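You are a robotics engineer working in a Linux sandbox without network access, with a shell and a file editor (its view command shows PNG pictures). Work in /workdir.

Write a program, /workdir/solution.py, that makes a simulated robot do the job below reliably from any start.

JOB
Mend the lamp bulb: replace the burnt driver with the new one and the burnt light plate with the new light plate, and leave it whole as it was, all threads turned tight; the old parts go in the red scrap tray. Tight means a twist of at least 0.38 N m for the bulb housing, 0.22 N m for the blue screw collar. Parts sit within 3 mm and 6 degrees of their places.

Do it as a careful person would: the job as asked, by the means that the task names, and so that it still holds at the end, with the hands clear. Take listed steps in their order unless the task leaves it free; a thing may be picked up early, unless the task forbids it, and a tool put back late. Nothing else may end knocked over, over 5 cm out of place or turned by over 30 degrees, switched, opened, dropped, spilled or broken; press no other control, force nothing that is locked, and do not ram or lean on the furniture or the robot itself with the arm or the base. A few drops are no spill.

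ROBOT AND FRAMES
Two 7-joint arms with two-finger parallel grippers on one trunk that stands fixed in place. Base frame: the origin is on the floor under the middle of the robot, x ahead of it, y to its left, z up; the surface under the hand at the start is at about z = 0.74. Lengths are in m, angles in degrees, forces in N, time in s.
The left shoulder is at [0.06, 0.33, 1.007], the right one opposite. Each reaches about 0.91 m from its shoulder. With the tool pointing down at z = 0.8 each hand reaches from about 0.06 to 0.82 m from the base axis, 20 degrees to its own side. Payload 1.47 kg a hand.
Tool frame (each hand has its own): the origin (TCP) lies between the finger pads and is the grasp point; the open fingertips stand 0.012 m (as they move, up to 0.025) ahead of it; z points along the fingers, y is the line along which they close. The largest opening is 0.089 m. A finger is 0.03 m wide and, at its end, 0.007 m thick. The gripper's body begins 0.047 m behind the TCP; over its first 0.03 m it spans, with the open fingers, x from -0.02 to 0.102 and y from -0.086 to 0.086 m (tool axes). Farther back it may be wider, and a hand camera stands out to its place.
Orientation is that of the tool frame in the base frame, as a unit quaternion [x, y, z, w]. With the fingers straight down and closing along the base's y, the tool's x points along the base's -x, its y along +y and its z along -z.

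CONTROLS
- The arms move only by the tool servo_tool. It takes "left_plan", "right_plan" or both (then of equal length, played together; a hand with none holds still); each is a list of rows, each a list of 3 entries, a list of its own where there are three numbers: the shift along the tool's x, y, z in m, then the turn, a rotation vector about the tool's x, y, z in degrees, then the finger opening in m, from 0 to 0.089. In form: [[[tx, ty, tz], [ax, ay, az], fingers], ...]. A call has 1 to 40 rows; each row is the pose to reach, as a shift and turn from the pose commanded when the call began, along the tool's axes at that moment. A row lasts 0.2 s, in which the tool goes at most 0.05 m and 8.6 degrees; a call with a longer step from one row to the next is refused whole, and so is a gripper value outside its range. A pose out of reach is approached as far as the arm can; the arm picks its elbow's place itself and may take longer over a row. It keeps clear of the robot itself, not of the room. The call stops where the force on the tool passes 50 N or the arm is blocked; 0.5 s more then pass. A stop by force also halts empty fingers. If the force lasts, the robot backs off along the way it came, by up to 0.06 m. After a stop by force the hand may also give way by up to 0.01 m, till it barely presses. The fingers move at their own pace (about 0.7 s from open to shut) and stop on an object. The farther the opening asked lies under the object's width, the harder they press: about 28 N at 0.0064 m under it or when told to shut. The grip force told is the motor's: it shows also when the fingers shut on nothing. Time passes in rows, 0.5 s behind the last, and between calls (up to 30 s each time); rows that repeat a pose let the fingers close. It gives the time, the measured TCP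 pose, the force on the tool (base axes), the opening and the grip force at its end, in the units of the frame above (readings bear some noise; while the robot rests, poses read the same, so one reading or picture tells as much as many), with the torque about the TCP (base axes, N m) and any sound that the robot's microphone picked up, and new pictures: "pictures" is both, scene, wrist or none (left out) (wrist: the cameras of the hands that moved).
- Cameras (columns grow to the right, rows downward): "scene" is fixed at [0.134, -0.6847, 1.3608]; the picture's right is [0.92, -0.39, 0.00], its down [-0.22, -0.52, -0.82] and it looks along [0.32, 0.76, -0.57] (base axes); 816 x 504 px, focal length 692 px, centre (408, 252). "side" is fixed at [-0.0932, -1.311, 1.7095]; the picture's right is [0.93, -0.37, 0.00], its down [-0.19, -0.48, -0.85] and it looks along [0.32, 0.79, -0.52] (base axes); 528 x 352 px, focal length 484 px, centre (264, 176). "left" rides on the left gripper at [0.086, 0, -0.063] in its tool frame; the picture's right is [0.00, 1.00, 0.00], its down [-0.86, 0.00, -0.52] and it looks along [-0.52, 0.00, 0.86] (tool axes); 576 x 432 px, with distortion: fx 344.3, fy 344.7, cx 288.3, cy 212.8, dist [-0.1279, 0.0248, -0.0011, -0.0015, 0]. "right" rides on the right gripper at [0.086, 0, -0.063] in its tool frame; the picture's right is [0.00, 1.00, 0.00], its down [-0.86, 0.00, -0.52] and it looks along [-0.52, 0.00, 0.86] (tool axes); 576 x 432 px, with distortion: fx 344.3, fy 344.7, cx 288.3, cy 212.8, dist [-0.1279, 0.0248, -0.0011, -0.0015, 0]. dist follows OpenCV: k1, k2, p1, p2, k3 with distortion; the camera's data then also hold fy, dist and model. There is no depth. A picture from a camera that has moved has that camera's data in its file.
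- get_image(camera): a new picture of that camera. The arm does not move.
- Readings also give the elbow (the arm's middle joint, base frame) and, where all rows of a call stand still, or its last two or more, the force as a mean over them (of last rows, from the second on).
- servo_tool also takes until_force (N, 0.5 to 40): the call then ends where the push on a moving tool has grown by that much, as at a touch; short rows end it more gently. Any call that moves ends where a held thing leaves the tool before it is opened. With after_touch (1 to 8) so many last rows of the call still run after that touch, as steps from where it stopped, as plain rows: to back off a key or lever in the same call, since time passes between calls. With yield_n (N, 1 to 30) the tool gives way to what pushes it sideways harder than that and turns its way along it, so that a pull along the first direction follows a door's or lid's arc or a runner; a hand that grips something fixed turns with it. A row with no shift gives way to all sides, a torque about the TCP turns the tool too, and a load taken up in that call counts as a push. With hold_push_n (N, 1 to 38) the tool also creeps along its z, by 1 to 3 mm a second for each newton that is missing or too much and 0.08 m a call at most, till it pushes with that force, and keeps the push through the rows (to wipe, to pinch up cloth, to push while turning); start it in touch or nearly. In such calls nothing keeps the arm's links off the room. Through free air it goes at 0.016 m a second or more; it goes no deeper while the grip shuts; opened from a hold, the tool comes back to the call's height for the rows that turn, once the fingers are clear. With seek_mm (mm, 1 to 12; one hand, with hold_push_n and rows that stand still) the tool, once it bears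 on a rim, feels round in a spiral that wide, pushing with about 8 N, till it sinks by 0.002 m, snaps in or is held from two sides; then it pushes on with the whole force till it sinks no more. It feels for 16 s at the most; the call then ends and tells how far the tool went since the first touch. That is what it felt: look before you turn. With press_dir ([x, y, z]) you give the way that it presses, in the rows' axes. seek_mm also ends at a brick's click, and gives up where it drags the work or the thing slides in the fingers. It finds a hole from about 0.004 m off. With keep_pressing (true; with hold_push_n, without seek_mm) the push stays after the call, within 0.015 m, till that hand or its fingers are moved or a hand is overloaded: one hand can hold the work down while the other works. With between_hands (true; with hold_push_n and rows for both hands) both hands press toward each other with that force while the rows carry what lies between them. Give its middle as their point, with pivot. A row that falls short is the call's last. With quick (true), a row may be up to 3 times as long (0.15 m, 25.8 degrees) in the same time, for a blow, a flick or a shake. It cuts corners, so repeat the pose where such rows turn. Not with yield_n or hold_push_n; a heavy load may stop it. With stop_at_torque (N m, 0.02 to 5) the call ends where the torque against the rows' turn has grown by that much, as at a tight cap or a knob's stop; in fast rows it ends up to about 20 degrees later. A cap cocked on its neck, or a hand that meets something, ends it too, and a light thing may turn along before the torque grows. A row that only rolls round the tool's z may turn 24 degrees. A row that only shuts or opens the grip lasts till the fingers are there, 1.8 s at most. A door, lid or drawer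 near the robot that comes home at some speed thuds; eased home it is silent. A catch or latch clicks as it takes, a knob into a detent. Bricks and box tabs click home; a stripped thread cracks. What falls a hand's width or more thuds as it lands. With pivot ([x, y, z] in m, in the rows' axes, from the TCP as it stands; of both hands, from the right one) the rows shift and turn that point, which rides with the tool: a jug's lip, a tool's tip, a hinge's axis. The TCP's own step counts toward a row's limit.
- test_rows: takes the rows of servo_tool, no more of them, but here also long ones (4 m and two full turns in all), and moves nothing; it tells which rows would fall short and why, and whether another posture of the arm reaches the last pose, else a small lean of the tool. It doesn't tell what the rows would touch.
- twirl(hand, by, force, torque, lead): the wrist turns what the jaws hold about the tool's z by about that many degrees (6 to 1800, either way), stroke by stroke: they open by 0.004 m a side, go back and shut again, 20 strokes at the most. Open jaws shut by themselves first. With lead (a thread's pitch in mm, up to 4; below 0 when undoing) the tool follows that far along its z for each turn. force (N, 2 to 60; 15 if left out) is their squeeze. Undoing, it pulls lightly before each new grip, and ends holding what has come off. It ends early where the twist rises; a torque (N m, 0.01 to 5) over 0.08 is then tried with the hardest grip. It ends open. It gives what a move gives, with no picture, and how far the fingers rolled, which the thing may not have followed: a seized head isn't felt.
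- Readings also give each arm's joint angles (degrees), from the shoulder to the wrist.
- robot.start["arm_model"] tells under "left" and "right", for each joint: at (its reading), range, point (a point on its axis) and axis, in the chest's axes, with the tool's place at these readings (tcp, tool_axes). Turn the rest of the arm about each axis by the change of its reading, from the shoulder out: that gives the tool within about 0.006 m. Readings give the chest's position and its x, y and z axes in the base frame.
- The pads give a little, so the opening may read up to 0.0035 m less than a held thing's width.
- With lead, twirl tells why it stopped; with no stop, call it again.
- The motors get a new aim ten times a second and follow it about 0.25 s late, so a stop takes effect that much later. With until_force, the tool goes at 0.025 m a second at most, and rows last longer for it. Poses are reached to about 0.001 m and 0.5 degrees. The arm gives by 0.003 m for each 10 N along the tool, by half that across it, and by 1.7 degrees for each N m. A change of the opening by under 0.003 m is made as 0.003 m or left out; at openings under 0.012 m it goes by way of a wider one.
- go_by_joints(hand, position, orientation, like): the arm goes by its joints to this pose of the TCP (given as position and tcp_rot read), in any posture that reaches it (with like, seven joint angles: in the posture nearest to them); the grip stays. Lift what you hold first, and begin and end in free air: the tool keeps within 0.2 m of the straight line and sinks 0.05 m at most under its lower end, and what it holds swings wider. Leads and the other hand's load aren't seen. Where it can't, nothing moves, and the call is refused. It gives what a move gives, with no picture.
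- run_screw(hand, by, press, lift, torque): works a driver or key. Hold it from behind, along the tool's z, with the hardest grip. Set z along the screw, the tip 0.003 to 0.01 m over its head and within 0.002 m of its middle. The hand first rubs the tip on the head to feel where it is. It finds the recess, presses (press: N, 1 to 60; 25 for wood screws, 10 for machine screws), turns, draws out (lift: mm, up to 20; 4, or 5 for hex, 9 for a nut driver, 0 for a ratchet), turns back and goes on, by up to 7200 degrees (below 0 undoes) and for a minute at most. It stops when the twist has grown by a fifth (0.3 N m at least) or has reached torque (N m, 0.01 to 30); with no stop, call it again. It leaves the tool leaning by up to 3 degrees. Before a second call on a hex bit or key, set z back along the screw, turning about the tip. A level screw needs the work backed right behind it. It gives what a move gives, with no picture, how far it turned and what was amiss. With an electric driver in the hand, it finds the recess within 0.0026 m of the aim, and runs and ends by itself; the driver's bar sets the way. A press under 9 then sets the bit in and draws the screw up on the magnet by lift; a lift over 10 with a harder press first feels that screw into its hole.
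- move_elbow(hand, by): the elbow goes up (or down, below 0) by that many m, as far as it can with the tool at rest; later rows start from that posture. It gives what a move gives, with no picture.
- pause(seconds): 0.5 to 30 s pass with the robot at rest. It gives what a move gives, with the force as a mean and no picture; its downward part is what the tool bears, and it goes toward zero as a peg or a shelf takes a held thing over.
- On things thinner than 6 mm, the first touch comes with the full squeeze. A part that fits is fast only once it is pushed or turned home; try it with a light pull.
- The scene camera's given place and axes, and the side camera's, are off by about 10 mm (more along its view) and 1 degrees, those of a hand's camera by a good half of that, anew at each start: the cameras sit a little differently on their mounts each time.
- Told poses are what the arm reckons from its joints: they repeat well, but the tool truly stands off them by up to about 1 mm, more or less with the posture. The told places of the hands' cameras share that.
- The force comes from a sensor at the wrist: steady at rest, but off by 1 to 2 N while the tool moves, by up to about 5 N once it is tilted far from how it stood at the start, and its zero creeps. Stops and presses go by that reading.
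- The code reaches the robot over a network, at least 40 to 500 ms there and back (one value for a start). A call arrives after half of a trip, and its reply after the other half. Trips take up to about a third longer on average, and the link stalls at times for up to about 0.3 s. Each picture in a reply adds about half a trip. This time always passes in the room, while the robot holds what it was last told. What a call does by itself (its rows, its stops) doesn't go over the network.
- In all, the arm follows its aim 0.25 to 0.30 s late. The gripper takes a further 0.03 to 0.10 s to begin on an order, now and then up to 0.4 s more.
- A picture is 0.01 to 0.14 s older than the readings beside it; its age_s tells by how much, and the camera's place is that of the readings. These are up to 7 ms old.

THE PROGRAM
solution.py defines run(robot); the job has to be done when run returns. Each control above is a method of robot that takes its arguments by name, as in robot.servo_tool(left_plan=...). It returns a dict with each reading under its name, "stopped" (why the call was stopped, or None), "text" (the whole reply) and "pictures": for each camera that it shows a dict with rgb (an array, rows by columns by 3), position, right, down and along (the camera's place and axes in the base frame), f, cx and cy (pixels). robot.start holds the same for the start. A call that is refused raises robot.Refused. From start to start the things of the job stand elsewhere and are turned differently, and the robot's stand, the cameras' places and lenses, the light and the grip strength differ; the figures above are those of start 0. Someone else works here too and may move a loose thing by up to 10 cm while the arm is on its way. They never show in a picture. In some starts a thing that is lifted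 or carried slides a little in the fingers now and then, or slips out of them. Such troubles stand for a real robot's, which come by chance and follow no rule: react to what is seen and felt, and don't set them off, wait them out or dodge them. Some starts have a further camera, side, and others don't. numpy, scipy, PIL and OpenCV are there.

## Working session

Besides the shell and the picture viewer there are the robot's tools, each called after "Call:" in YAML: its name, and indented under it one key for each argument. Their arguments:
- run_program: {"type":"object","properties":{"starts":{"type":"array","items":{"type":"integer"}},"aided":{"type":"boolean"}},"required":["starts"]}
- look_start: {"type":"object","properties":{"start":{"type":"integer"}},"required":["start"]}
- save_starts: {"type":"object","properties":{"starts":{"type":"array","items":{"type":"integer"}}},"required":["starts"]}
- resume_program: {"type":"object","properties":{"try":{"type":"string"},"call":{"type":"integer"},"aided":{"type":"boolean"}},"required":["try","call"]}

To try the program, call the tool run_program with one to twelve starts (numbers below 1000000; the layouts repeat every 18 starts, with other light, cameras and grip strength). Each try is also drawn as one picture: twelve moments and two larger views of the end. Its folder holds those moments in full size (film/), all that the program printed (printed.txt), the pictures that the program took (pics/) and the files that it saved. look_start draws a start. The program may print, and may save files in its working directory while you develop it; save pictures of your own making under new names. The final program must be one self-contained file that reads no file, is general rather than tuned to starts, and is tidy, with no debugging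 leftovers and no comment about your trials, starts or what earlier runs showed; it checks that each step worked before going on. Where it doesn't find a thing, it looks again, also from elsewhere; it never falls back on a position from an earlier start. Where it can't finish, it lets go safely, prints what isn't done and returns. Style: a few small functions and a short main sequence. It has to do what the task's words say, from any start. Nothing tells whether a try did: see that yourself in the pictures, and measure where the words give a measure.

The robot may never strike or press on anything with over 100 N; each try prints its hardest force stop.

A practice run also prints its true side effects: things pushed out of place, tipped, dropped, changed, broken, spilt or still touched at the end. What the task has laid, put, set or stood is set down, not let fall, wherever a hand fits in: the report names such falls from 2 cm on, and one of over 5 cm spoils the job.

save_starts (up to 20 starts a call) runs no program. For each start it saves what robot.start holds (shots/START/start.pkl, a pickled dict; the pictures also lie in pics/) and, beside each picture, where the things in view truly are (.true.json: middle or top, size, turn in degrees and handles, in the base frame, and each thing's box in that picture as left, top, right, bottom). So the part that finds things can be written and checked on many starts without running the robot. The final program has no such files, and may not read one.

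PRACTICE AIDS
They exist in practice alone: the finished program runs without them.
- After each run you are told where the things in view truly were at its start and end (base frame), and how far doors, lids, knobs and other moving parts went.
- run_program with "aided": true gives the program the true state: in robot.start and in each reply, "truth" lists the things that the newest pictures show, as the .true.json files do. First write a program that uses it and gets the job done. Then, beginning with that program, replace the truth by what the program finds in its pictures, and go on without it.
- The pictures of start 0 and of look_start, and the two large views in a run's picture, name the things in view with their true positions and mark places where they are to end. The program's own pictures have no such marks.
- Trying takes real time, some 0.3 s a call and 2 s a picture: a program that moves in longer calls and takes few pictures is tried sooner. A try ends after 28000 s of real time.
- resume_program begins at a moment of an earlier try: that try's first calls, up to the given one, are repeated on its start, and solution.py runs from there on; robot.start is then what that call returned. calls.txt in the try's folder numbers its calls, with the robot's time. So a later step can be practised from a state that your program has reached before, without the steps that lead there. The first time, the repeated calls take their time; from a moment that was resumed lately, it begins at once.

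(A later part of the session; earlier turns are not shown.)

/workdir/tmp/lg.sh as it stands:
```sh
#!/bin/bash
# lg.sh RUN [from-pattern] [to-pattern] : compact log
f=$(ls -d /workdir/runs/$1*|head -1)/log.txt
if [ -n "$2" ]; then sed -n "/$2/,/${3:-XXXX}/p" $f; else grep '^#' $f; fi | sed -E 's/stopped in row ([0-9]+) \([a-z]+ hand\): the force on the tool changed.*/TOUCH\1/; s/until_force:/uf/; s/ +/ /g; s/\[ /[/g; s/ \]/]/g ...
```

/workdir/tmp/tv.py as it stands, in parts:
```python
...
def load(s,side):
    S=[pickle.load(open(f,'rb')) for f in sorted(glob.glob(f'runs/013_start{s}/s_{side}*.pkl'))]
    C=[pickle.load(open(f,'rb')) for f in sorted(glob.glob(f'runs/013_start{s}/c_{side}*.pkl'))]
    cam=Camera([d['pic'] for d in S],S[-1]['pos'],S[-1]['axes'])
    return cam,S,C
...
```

```bash
cd /workdir && python3 - <<'E'
import pickle,glob,json
fs=sorted(glob.glob('runs/017_start9/p*.pkl'))
seen={}
for f in fs:
    p=pickle.load(open(f,'rb'))
    for t in p['truth'] or []:
        seen[t['name']]=t
for k,v in seen.items(): print({a:b for a,b in v.items() if a!='box'})
E
cat runs/017_start9/printed.txt | head
```

```text
{'name': 'new driver', 'centre': [0.545, -0.079, 0.817], 'size': [0.018, 0.014, 0.05], 'yaw': -90.0, 'tilt': 0, 'foot_top_z': [0.792, 0.842]}
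{'name': 'new light plate', 'centre': [0.544, -0.08, 0.854], 'size': [0.047, 0.045, 0.014], 'yaw': 9.0, 'tilt': 0, 'foot_top_z': [0.847, 0.861]}
{'name': 'bulb housing', 'centre': [0.545, -0.08, 0.798], 'size': [0.052, 0.052, 0.072], 'yaw': -90.0, 'tilt': 0, 'foot_top_z': [0.762, 0.834]}
{'name': 'blue screw collar', 'centre': [0.545, -0.08, 0.842], 'size': [0.059, 0.058, 0.033], 'yaw': -84.0, 'tilt': 0, 'foot_top_z': [0.826, 0.859]}
{'name': 'white diffuser', 'centre': [0.545, -0.079, 0.878], 'size': [0.058, 0.057, 0.048], 'yaw': 4.0, 'tilt': 1, 'foot_top_z': [0.854, 0.903]}
{'name': 'bulb scrap', 'top': [0.521, 0.152, 0.744], 'size': [0.144, 0.114], 'yaw': -114.0}
{'name': 'red scrap tray', 'centre': [0.521, 0.152, 0.754], 'size': [0.15, 0.12, 0.028], 'yaw': -114.0, 'tilt': 0, 'foot_top_z': [0.74, 0.768]}
{'name': 'leaflet', 'centre': [0.832, -0.015, 0.873], 'size': [0.42, 0.193, 0.265], 'yaw': -99.0, 'tilt': 0, 'foot_top_z': [0.74, 1.005]}
{'name': 'burnt light plate', 'centre': [0.511, 0.123, 0.751], 'size': [0.047, 0.045, 0.014], 'yaw': -60.0, 'tilt': 0, 'foot_top_z': [0.744, 0.758]}
{'name': 'cooling cup', 'centre': [0.545, -0.08, 0.842], 'size': [0.049, 0.049, 0.023], 'yaw': -42.0, 'tilt': 0, 'foot_top_z': [0.83, 0.853]}
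{'name': 'burnt driver', 'centre': [0.535, 0.177, 0.769], 'size': [0.018, 0.014, 0.05], 'yaw': -45.0, 'tilt': 0, 'foot_top_z': [0.744, 0.794]}
done
```

View /workdir/runs/017_start9/film.png

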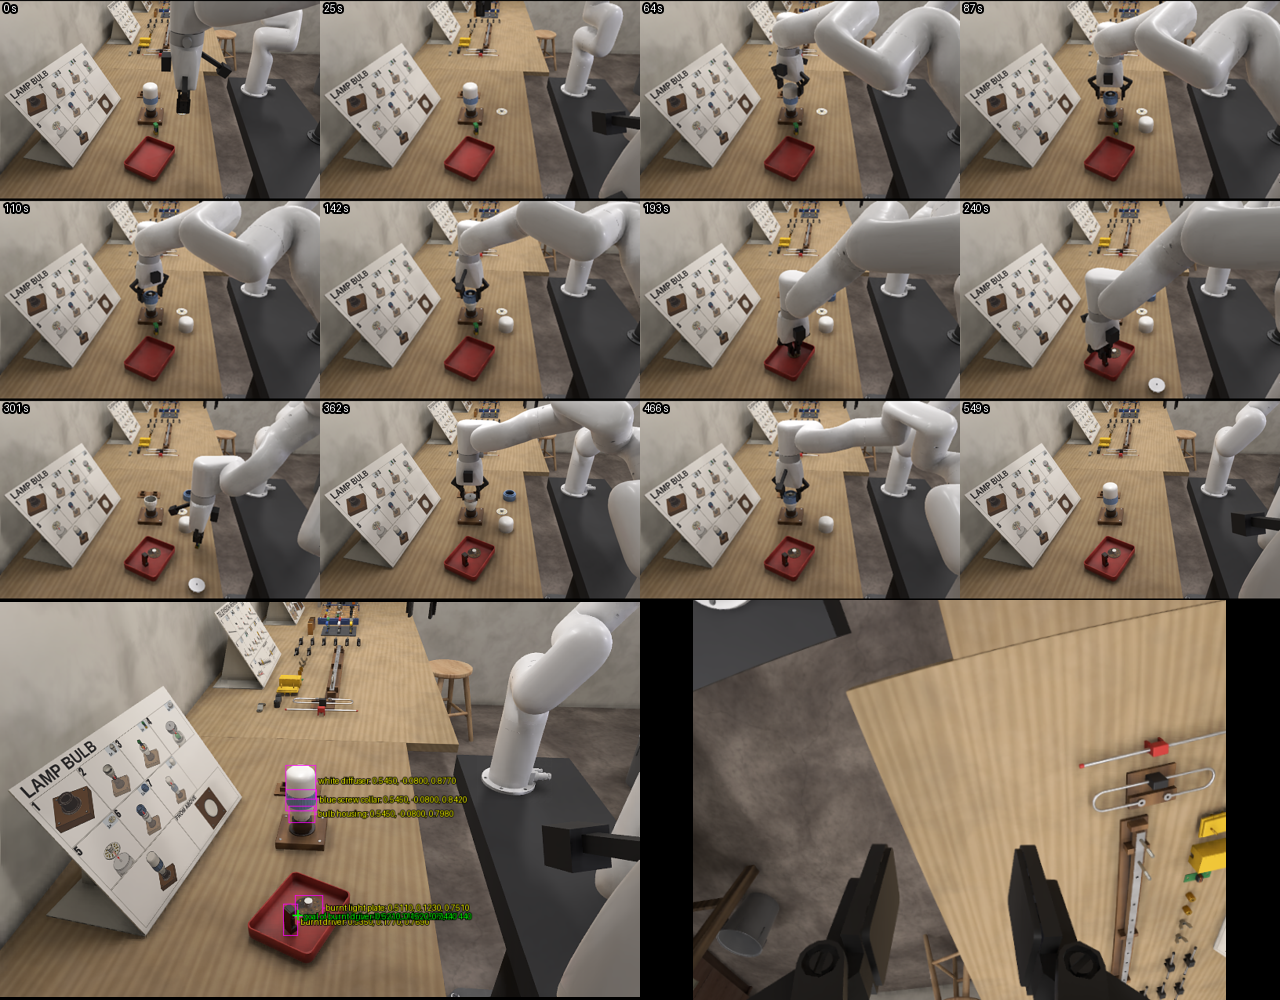

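```bash
cd /workdir && python3 - <<'E'
import pickle,glob
p=pickle.load(open(sorted(glob.glob('runs/017_start4/p*.pkl'))[-2],'rb'))
print({k:v for k,v in p['state'].items() if not k.startswith(('left_','right_'))})
E
grep -h 'seek' runs/017_start{9,12,8,3}/log.txt | grep -v '^#' | cut -c100-420
for s in 3 6; do grep -n 'T cooling cup' runs/017_start$s/log.txt | grep 'z\[0.74' | cut -c1-110; done;  grep -n 'T new light' runs/017_start8/log.txt | cut -c1-110 | head -5; W=150 tmp/lg.sh 017_start3 'step install cooling' 'RETRY'
```

```text
{'stopped': 'stopped in row 1 (right hand): the held thing left the tool; the commanded pose is now the measured one', 'time_s': 257.1, "right joints allow a turn about the tool's z of": [120.0, -260.0], 'chest position': [-0.0, -0.0, 1.0072], 'chest axes': [[1.0, 0.0, 0.0], [0.0, 1.0, 0.0], [0.0, 0.0, 1.0]], 'stopped in row 1 (right hand)': 'the held thing left the tool; the commanded pose is now the measured one'}
84 g22 j[41, 71, -70] hold_push_n:6 seek_mm:5 the left tool went since the first touch: [0.001, 0.0001, -0.004] stopped in row 2 (left hand): it sank and bears again, or is held from two sides; the commanded pose is now th
36 g25 j[43, 72, -72] hold_push_n:6 seek_mm:5 the left tool went since the first touch: [-0.0019, 0.0014, 0.0005] stopped in row 2 (left hand): it sank and bears again, or is held from two sides; the commanded pose is now th
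8 g26 j[51, 77, -56] hold_push_n:6 seek_mm:5 the left tool went since the first touch: [-0.0009, 0.0009, 0.0002] stopped in row 2 (left hand): it sank and bears again, or is held from two sides; the commanded pose is now th
39 g25 j[-18, 49, 147] hold_push_n:6 seek_mm:5 the left tool went since the first touch: [-0.0014, 0.0012, 0.0] stopped in row 2 (left hand): it sank and bears again, or is held from two sides; the commanded pose is now th
76 g28 j[-26, 56, -13] hold_push_n:6 seek_mm:5 the left tool went since the first touch: [-0.0008, 0.0011, 0.0003] stopped in row 2 (left hand): it sank and bears again, or is held from two sides; the commanded pose is now th
0 g27 j[-28, 64, -14] hold_push_n:6 seek_mm:5 the left tool went since the first touch: [-0.0015, 0.0007, 0.0004] stopped in row 2 (left hand): it sank and bears again, or is held from two sides; the commanded pose is now th
587 g26 j[43, 64, -29] hold_push_n:6 seek_mm:5 the left tool went since the first touch: [-0.0008, 0.0003, 0.0002]
193:      T cooling cup c[0.331, -0.219, 0.759] yaw -90.0 tilt 0 z[0.748, 0.771]
195:      T cooling cup c[0.331, -0.22, 0.752] yaw -90.0 tilt 0 z[0.74, 0.763]
198:      T cooling cup c[0.331, -0.22, 0.751] yaw -90.0 tilt 0 z[0.74, 0.763]
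301:      T cooling cup c[0.401, -0.245, 0.751] yaw -88.0 tilt 0 z[0.74, 0.763]
336:      T cooling cup c[0.401, -0.246, 0.752] yaw -88.0 tilt 0 z[0.74, 0.763]
338:      T cooling cup c[0.401, -0.246, 0.751] yaw -88.0 tilt 0 z[0.74, 0.763]
341:      T cooling cup c[0.401, -0.246, 0.752] yaw -88.0 tilt 0 z[0.74, 0.763]
198:      T cooling cup c[0.541, 0.2, 0.76] yaw 30.0 tilt 0 z[0.748, 0.772]
200:      T cooling cup c[0.541, 0.2, 0.752] yaw 30.0 tilt 0 z[0.74, 0.763]
203:      T cooling cup c[0.541, 0.2, 0.751] yaw 30.0 tilt 0 z[0.74, 0.763]
276:      T cooling cup c[0.595, 0.176, 0.751] yaw 39.0 tilt 0 z[0.74, 0.763]
312:      T cooling cup c[0.595, 0.176, 0.752] yaw 39.0 tilt 0 z[0.74, 0.763]
323:      T cooling cup c[0.541, 0.201, 0.758] yaw 103.0 tilt 0 z[0.747, 0.77]
325:      T cooling cup c[0.541, 0.2, 0.752] yaw 104.0 tilt 0 z[0.74, 0.763]
328:      T cooling cup c[0.541, 0.2, 0.751] yaw 104.0 tilt 0 z[0.74, 0.763]
340:      T cooling cup c[0.541, 0.2, 0.752] yaw 103.0 tilt 0 z[0.74, 0.763]
342:      T cooling cup c[0.541, 0.2, 0.751] yaw 103.0 tilt 0 z[0.74, 0.763]
345:      T cooling cup c[0.542, 0.198, 0.752] yaw 104.0 tilt 0 z[0.74, 0.763]
2:      T new light plate c[0.578, -0.236, 0.747] yaw 73.0 tilt 0 z[0.74, 0.754]
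339:      T new light plate c[0.505, -0.201, 0.747] yaw 66.0 tilt 0 z[0.74, 0.754]
379:      T new light plate c[0.506, -0.2, 0.747] yaw 67.0 tilt 0 z[0.74, 0.754]
382:      T new light plate c[0.505, -0.2, 0.908] yaw 67.0 tilt 0 z[0.901, 0.915]
384:      T new light plate c[0.441, 0.16, 0.907] yaw 81.0 tilt 1 z[0.9, 0.915]
# ==== step install cooling cup @03:54
# pick cooling cup (.0300 150 0) 
182 L t290 n2 [.4951 -.0297 .93] y-89.8 l-.1 F[.0,.0,-.1] T[-.02,.02,.01] o.0887 g0 
183 L t293 n8 [.3289 -.2202 .9302] y-119.9 l-.1 F[.0,.0,.1] T[-.02,.02,.02] o.0887 g0 
184 L t294 n4 [.3296 -.2202 .8348] y-119.9 l-.1 F[.1,.1,.1] T[-.04,.03,.01] o.0887 g0 
185 image left
# spot cooling cup ([.2404 -.2266] 0 - .5700 True) ([.331 -.2208] 0 - .9800 True) ([.1371 -.213] 0 - .4100 False) ([.074 -.2668] 0 - .3000 False) 
186 L t295 n2 [.3308 -.2206 .8297] y-119.9 l-.1 F[.0,-.1,.1] T[-.01,.02,.02] o.0887 g0 
187 L t296 n2 [.3307 -.2206 .8296] y-120.4 l-.1 F[-.1,.1,.0] T[-.04,.0,.02] o.0788 g0 
188 L t298 n8 [.3312 -.2212 .7991] y-119.9 l-.1 F[.3,-.2,.0] T[.01,.05,.02] o.0788 g0 uf4
 T cooling cup c[.401,-.245,.751] yaw -88.0 tilt 0 z[.74,.763]
189 L t301 n8 [.3309 -.2212 .7693] y-119.9 l-.1 F[.3,.1,-.1] T[-.03,.06,.01] o.0788 g0 uf4
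190 L t302 n2 [.3308 -.2209 .7691] y-119.9 l.3 F[.1,.4,.1] T[-.08,.03,.02] o.0388 g0 
# RETRY the fingers did not close on the cooling cup 
# ==== step install cooling cup @03:55
# pick cooling cup (.0294 150 0) 
197 L t306 n2 [.3313 -.2209 .9299] y-120.2 l.1 F[.1,.1,.1] T[-.04,.03,.02] o.0887 g0 
198 L t308 n4 [.331 -.2209 .8343] y-120.2 l.1 F[.3,.1,.0] T[-.04,.05,.01] o.0887 g0 
199 image left
# spot cooling cup ([.2416 -.2274] 0 - .5600 True) ([.4021 -.2465] 0 - .9800 True) ([.1485 -.2115] 0 - .7700 False) ([.135 -.3372] 0 - .3400 False) 
# RETRY the cooling cup is not where it was 
# ==== step install cooling cup @03:55
# pick cooling cup (.0224 45 0) 
206 L t312 n2 [.3316 -.2207 .9298] y-120.2 l.0 F[.1,.3,.2] T[-.06,.03,.02] o.0887 g0 
207 L t315 n15 [.4028 -.2464 .9298] y-224.8 l.2 F[.6,.4,.1] T[-.07,.1,.02] o.0887 g0 
208 L t317 n4 [.402 -.2461 .8346] y-224.8 l.1 F[.3,.3,.4] T[-.06,.06,.02] o.0887 g0 
209 image left
# spot cooling cup ([.4009 -.2461] 0 - .9900 True) ([.3434 -.0439] 0 - .9300 True) ([.1791 -.1858] 0 - .4900 False) 
210 L t318 n2 [.4006 -.2462 .8289] y-224.8 l.1 F[.2,.0,.1] T[-.02,.05,.02] o.0887 g0 
211 L t319 n2 [.4006 -.2462 .8289] y-224.8 l.1 F[.1,.0,.2] T[-.03,.03,.02] o.0788 g0 
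212 L t321 n8 [.4006 -.2463 .7965] y-225.3 l.1 F[.1,.2,.2] T[-.05,.04,.02] o.0788 g0 uf4
213 L t323 n7 [.4011 -.2459 .7689] y-225.3 l.1 F[-.2,.1,.0] T[-.03,-.01,.01] o.0788 g0 uf4
214 L t324 n2 [.401 -.2461 .7691] y-224.8 l.1 F[.0,.1,.2] T[-.03,.03,.02] o.0488 g24 
 T cooling cup c[.401,-.246,.752] yaw -88.0 tilt 0 z[.74,.763]
215 L t325 n2 [.401 -.246 .7691] y-224.8 l.1 F[.1,.2,.0] T[-.05,.04,.01] o.0732 g0 
 T cooling cup c[.401,-.246,.751] yaw -88.0 tilt 0 z[.74,.763]
216 L t327 n6 [.401 -.2462 .7695] y44.8 l-.1 F[.0,.1,.2] T[-.03,.02,.03] o.0732 g0 
217 L t328 n2 [.401 -.2462 .7695] y44.9 l-.1 F[.3,.0,.4] T[-.06,.05,.02] o.0485 g25 
 T cooling cup c[.401,-.246,.752] yaw -88.0 tilt 0 z[.74,.763]
# offset [-.0001 .0001 .0005] 
218 L t330 n6 [.4005 -.2465 .9304] y44.9 l.0 F[.1,.1,-.2] T[-.04,.02,.01] o.0485 g25 
 T cooling cup c[.401,-.246,.912] yaw -88.0 tilt 0 z[.901,.924]
219 L t332 n7 [.495 -.0295 .9299] y-269.8 l.2 F[.2,.1,-.1] T[-.04,.05,.01] o.0485 g24 
 T cooling cup c[.495,-.03,.911] yaw -43.0 tilt 0 z[.9,.923]
220 L t334 n3 [.4944 -.0306 .8891] y90.0 l.2 F[-.1,.1,.0] T[-.04,.0,.02] o.0485 g24 
 T cooling cup c[.494,-.03,.871] yaw -43.0 tilt 0 z[.859,.882]
221 L t336 n9 [.495 -.0299 .8723] y-269.8 l.1 F[.2,.2,-.4] T[-.05,.05,.02] o.0485 g24 uf3
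 T cooling cup c[.495,-.03,.854] yaw -43.0 tilt 0 z[.842,.865]
222 L t338 n9 [.4948 -.0306 .8602] y-270.0 l.1 F[-.2,.3,.8] T[-.08,-.01,.01] o.0485 g24 uf3 TOUCH8
 T cooling cup c[.495,-.03,.842] yaw -43.0 tilt 0 z[.83,.854]
# put in cooling cup .0012 [-.0002 -.0006 .1202] 
223 L t339 n2 [.4948 -.0305 .8602] y-270.0 l.1 F[.0,.1,-.1] T[-.03,.01,.01] o.0680 g0 
 T cooling cup c[.495,-.03,.842] yaw -43.0 tilt 0 z[.83,.853]
224 L t340 n3 [.4948 -.0302 .9303] y-270.0 l-.1 F[.2,.3,.1] T[-.07,.05,.01] o.0680 g0 
# ==== step install new light plate @03:57
# pick new light plate (.0249 90 0) 
225 L t341 n2 [.4948 -.0302 .9299] y-270.0 l-.1 F[.2,.0,.2] T[-.03,.05,.01] o.0887 g0 
226 L t345 n13 [.4233 -.1541 .93] y-180.0 l-.1 F[.3,.1,.3] T[-.04,.07,.01] o.0887 g0 
227 L t346 n4 [.4229 -.1539 .8344] y-180.1 l-.1 F[.2,.2,-.1] T[-.04,.06,.01] o.0887 g0 
228 image left
# spot new light plate ([.4197 -.156] 0 - .9300 True) ([.3249 .0068] 0 - .7400 False) 
229 L t347 n2 [.4196 -.1555 .8295] y-180.1 l-.1 F[.1,.2,.0] T[-.06,.04,.01] o.0887 g0 
230 L t348 n2 [.4196 -.1556 .8296] y-180.1 l-.1 F[.1,.4,.1] T[-.08,.03,.02] o.0435 g0 
231 L t351 n8 [.4195 -.1557 .7988] y-180.1 l-.1 F[.1,.3,.0] T[-.07,.04,.01] o.0435 g0 uf4
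232 L t353 n8 [.4197 -.1561 .769] y-180.1 l-.0 F[.0,.0,-.2] T[-.02,.02,.01] o.0435 g0 uf4
233 L t354 n2 [.4199 -.156 .7691] y-180.1 l-.0 F[.0,.0,.3] T[-.02,.03,.02] o.0141 g27 
 T new light plate c[.419,-.156,.747] yaw 142.0 tilt 0 z[.74,.754]
234 L t355 n2 [.4199 -.156 .7691] y-180.1 l-.0 F[.1,-.2,-.1] T[.0,.04,.01] o.0388 g0 
235 L t356 n6 [.4195 -.1559 .7687] y-269.8 l.1 F[.1,.2,.0] T[-.06,.03,.01] o.0388 g0 
236 L t358 n2 [.4197 -.1559 .7689] y-269.8 l.1 F[.3,.0,.3] T[-.02,.04,.01] o.0141 g25 
 T new light plate c[.42,-.156,.747] yaw 142.0 tilt 0 z[.74,.754]
# offset [.0001 -.0002 -.0001] 
237 L t359 n6 [.4204 -.1564 .9305] y-269.8 l-.0 F[.3,.2,.0] T[-.05,.07,.0] o.0141 g25 
 T new light plate c[.42,-.156,.909] yaw 142.0 tilt 0 z[.902,.916]
238 L t361 n5 [.4953 -.0298 .9299] y-269.8 l.1 F[.3,.2,-.2] T[-.06,.07,.0] o.0141 g25 
 T new light plate c[.495,-.03,.908] yaw 142.0 tilt 0 z[.901,.915]
239 L t362 n2 [.4949 -.0304 .9062] y-269.8 l-.0 F[.1,.2,-.2] T[-.06,.04,.01] o.0141 g25 
 T new light plate c[.495,-.03,.884] yaw 142.0 tilt 0 z[.877,.891]
240 L t364 n9 [.4952 -.0303 .8888] y-269.8 l-.0 F[.3,.0,-.2] T[-.03,.06,.0] o.0141 g25 uf3
 T new light plate c[.495,-.031,.867] yaw 142.0 tilt 0 z[.86,.874]
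241 L t367 n9 [.495 -.0304 .8761] y89.7 l.0 F[.4,.1,.4] T[-.05,.05,.0] o.0141 g26 uf3 TOUCH9
 T new light plate c[.495,-.03,.854] yaw 141.0 tilt 0 z[.847,.861]
# put in new light plate .0001 [-. -.0004 .1361] 
242 L t368 n2 [.4949 -.0304 .8761] y89.7 l.0 F[.3,.1,.1] T[-.05,.06,.01] o.0340 g0 
243 L t369 n3 [.4941 -.0303 .93] y89.6 l.0 F[.1,.2,-.2] T[-.04,.04,.01] o.0340 g0 
# ==== step screw_on_collar @03:58
# pick collar (.0250 30 0) 
244 L t370 n2 [.4942 -.0303 .9299] y89.7 l.0 F[.4,.1,.1] T[-.05,.08,.01] o.0887 g0 
245 L t372 n6 [.3799 .09 .9301] y-239.9 l-.1 F[.5,.1,.1] T[-.06,.08,.01] o.0887 g0 
246 L t374 n4 [.3794 .0903 .8355] y-239.9 l.0 F[.0,.3,.0] T[-.07,.02,.01] o.0887 g0 
247 image left
# spot collar ([.3808 .0899] 0 - .8600 True) 
248 L t375 n2 [.3809 .0898 .8261] y-239.9 l.0 F[.2,.1,.2] T[-.04,.05,.01] o.0887 g0 
249 L t376 n2 [.3808 .0899 .8261] y-239.9 l.0 F[.0,.1,.0] T[-.04,.02,.01] o.0887 g0 
250 L t378 n8 [.3811 .0896 .7964] y-239.9 l.0 F[.0,-.1,.0] T[.0,.02,.02] o.0887 g0 uf4
251 L t380 n8 [.3805 .0901 .7659] y-239.9 l.5 F[.3,.0,.0] T[-.03,.07,.01] o.0887 g0 uf4
252 L t381 n2 [.3806 .09 .7661] y-239.9 l.5 F[.2,.0,.4] T[-.03,.03,.01] o.0583 g25 
 T blue screw collar c[.381,.09,.757] yaw -14.0 tilt 0 z[.74,.773]
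253 L t382 n2 [.3805 .0902 .7661] y-239.9 l-.3 F[.2,.0,-.1] T[-.03,.05,.01] o.0836 g0 
 T blue screw collar c[.381,.09,.756] yaw -14.0 tilt 0 z[.74,.773]
254 L t384 n6 [.3808 .0902 .7665] y30.0 l.3 F[.2,.1,.0] T[-.04,.05,.01] o.0836 g0 
255 L t385 n2 [.3809 .0901 .7666] y30.0 l-.1 F[.3,.1,.7] T[-.08,.05,.01] o.0587 g26 
 T blue screw collar c[.38,.09,.757] yaw -14.0 tilt 0 z[.74,.773]
# offset [.0003 .0001 .0006] 
256 L t386 n6 [.3804 .0908 .93] y30.0 l-.1 F[.2,.2,-.4] T[-.05,.06,.0] o.0587 g26 
 T blue screw collar c[.38,.091,.919] yaw -14.0 tilt 0 z[.903,.936]
257 L t390 n16 [.4943 -.0301 .9299] y-219.6 l-.0 F[-.1,.1,.0] T[-.05,.0,.01] o.0587 g26 
 T blue screw collar c[.494,-.031,.918] yaw 96.0 tilt 0 z[.902,.935]
258 L t391 n3 [.495 -.0297 .8818] y-219.6 l-.0 F[.1,.1,-.3] T[-.05,.03,.01] o.0587 g26 
 T blue screw collar c[.495,-.03,.87] yaw 96.0 tilt 0 z[.854,.887]
259 L t393 n7 [.4948 -.0303 .8677] y-219.6 l.0 F[.0,.0,-.2] T[-.03,.03,.01] o.0587 g26 uf3
 T blue screw collar c[.494,-.031,.856] yaw 96.0 tilt 0 z[.84,.873]
260 L t395 n7 [.4955 -.0293 .86] y-219.6 l-.0 F[.1,.1,.3] T[-.07,.05,.02] o.0587 g26 uf3 TOUCH6
 T blue screw collar c[.495,-.03,.848] yaw 96.0 tilt 0 z[.832,.865]
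# put in collar .0020 [.0005 .0007 .12] 
261 L t412 n2 [.4947 -.0291 .8601] y-221.4 l-.6 F[5.3,-1.3,2.6] T[-.08,-.01,.02] o.0587 g26 hold_push_n:6 seek_mm:5 the left tool went since the first
 T blue screw collar c[.494,-.03,.848] yaw 94.0 tilt 0 z[.832,.865]
# after seek .0021 [-.0003 .0009 .1201] 
262 image left
263 image scene
# free spot [.38 .09 .74] .0885 
264 L t414 n3 [.4917 -.0285 .9279] y-220.9 l-.0 F[.1,.2,-.3] T[-.05,.03,.01] o.0587 g26 
 T new light plate c[.495,-.03,.854] yaw 142.0 tilt 0 z[.847,.861]
 T blue screw collar c[.491,-.029,.916] yaw 94.0 tilt 0 z[.9,.933]
265 L t416 n11 [.38 .0924 .9288] y-151.0 l.0 F[.1,.2,-.1] T[-.06,.02,.02] o.0587 g26 
 T blue screw collar c[.38,.093,.917] yaw 164.0 tilt 0 z[.901,.934]
266 L t417 n2 [.3802 .0923 .9287] y-150.6 l.3 F[.3,.2,.0] T[-.06,.06,.01] o.0587 g26 
 T blue screw collar c[.38,.093,.917] yaw 165.0 tilt 0 z[.901,.934]
267 image left
268 L t419 n5 [.38 .0915 .7844] y-150.5 l.1 F[.0,.2,-.2] T[-.05,.03,.02] o.0587 g26 
 T blue screw collar c[.38,.092,.773] yaw 165.0 tilt 0 z[.757,.79]
269 L t421 n6 [.3801 .091 .7722] y-150.5 l.1 F[.1,.2,-.3] T[-.06,.04,.02] o.0587 g25 uf3
 T blue screw collar c[.38,.091,.761] yaw 165.0 tilt 0 z[.744,.778]
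270 L t422 n6 [.38 .0911 .768] y-150.5 l.1 F[-.1,.2,.6] T[-.07,.01,.01] o.0587 g26 uf3 TOUCH5
 T blue screw collar c[.38,.091,.757] yaw 165.0 tilt 0 z[.74,.773]
# set down collar .0020 
271 L t423 n2 [.3799 .0909 .7679] y-150.2 l-.1 F[.0,.1,.0] T[-.04,.02,.01] o.0887 g0 
 T blue screw collar c[.38,.091,.756] yaw 165.0 tilt 0 z[.74,.773]
272 L t425 n6 [.3794 .0903 .9298] y-150.2 l-.0 F[.4,-.1,.3] T[-.02,.08,.01] o.0887 g0 
# RETRY the collar did not go in 
```

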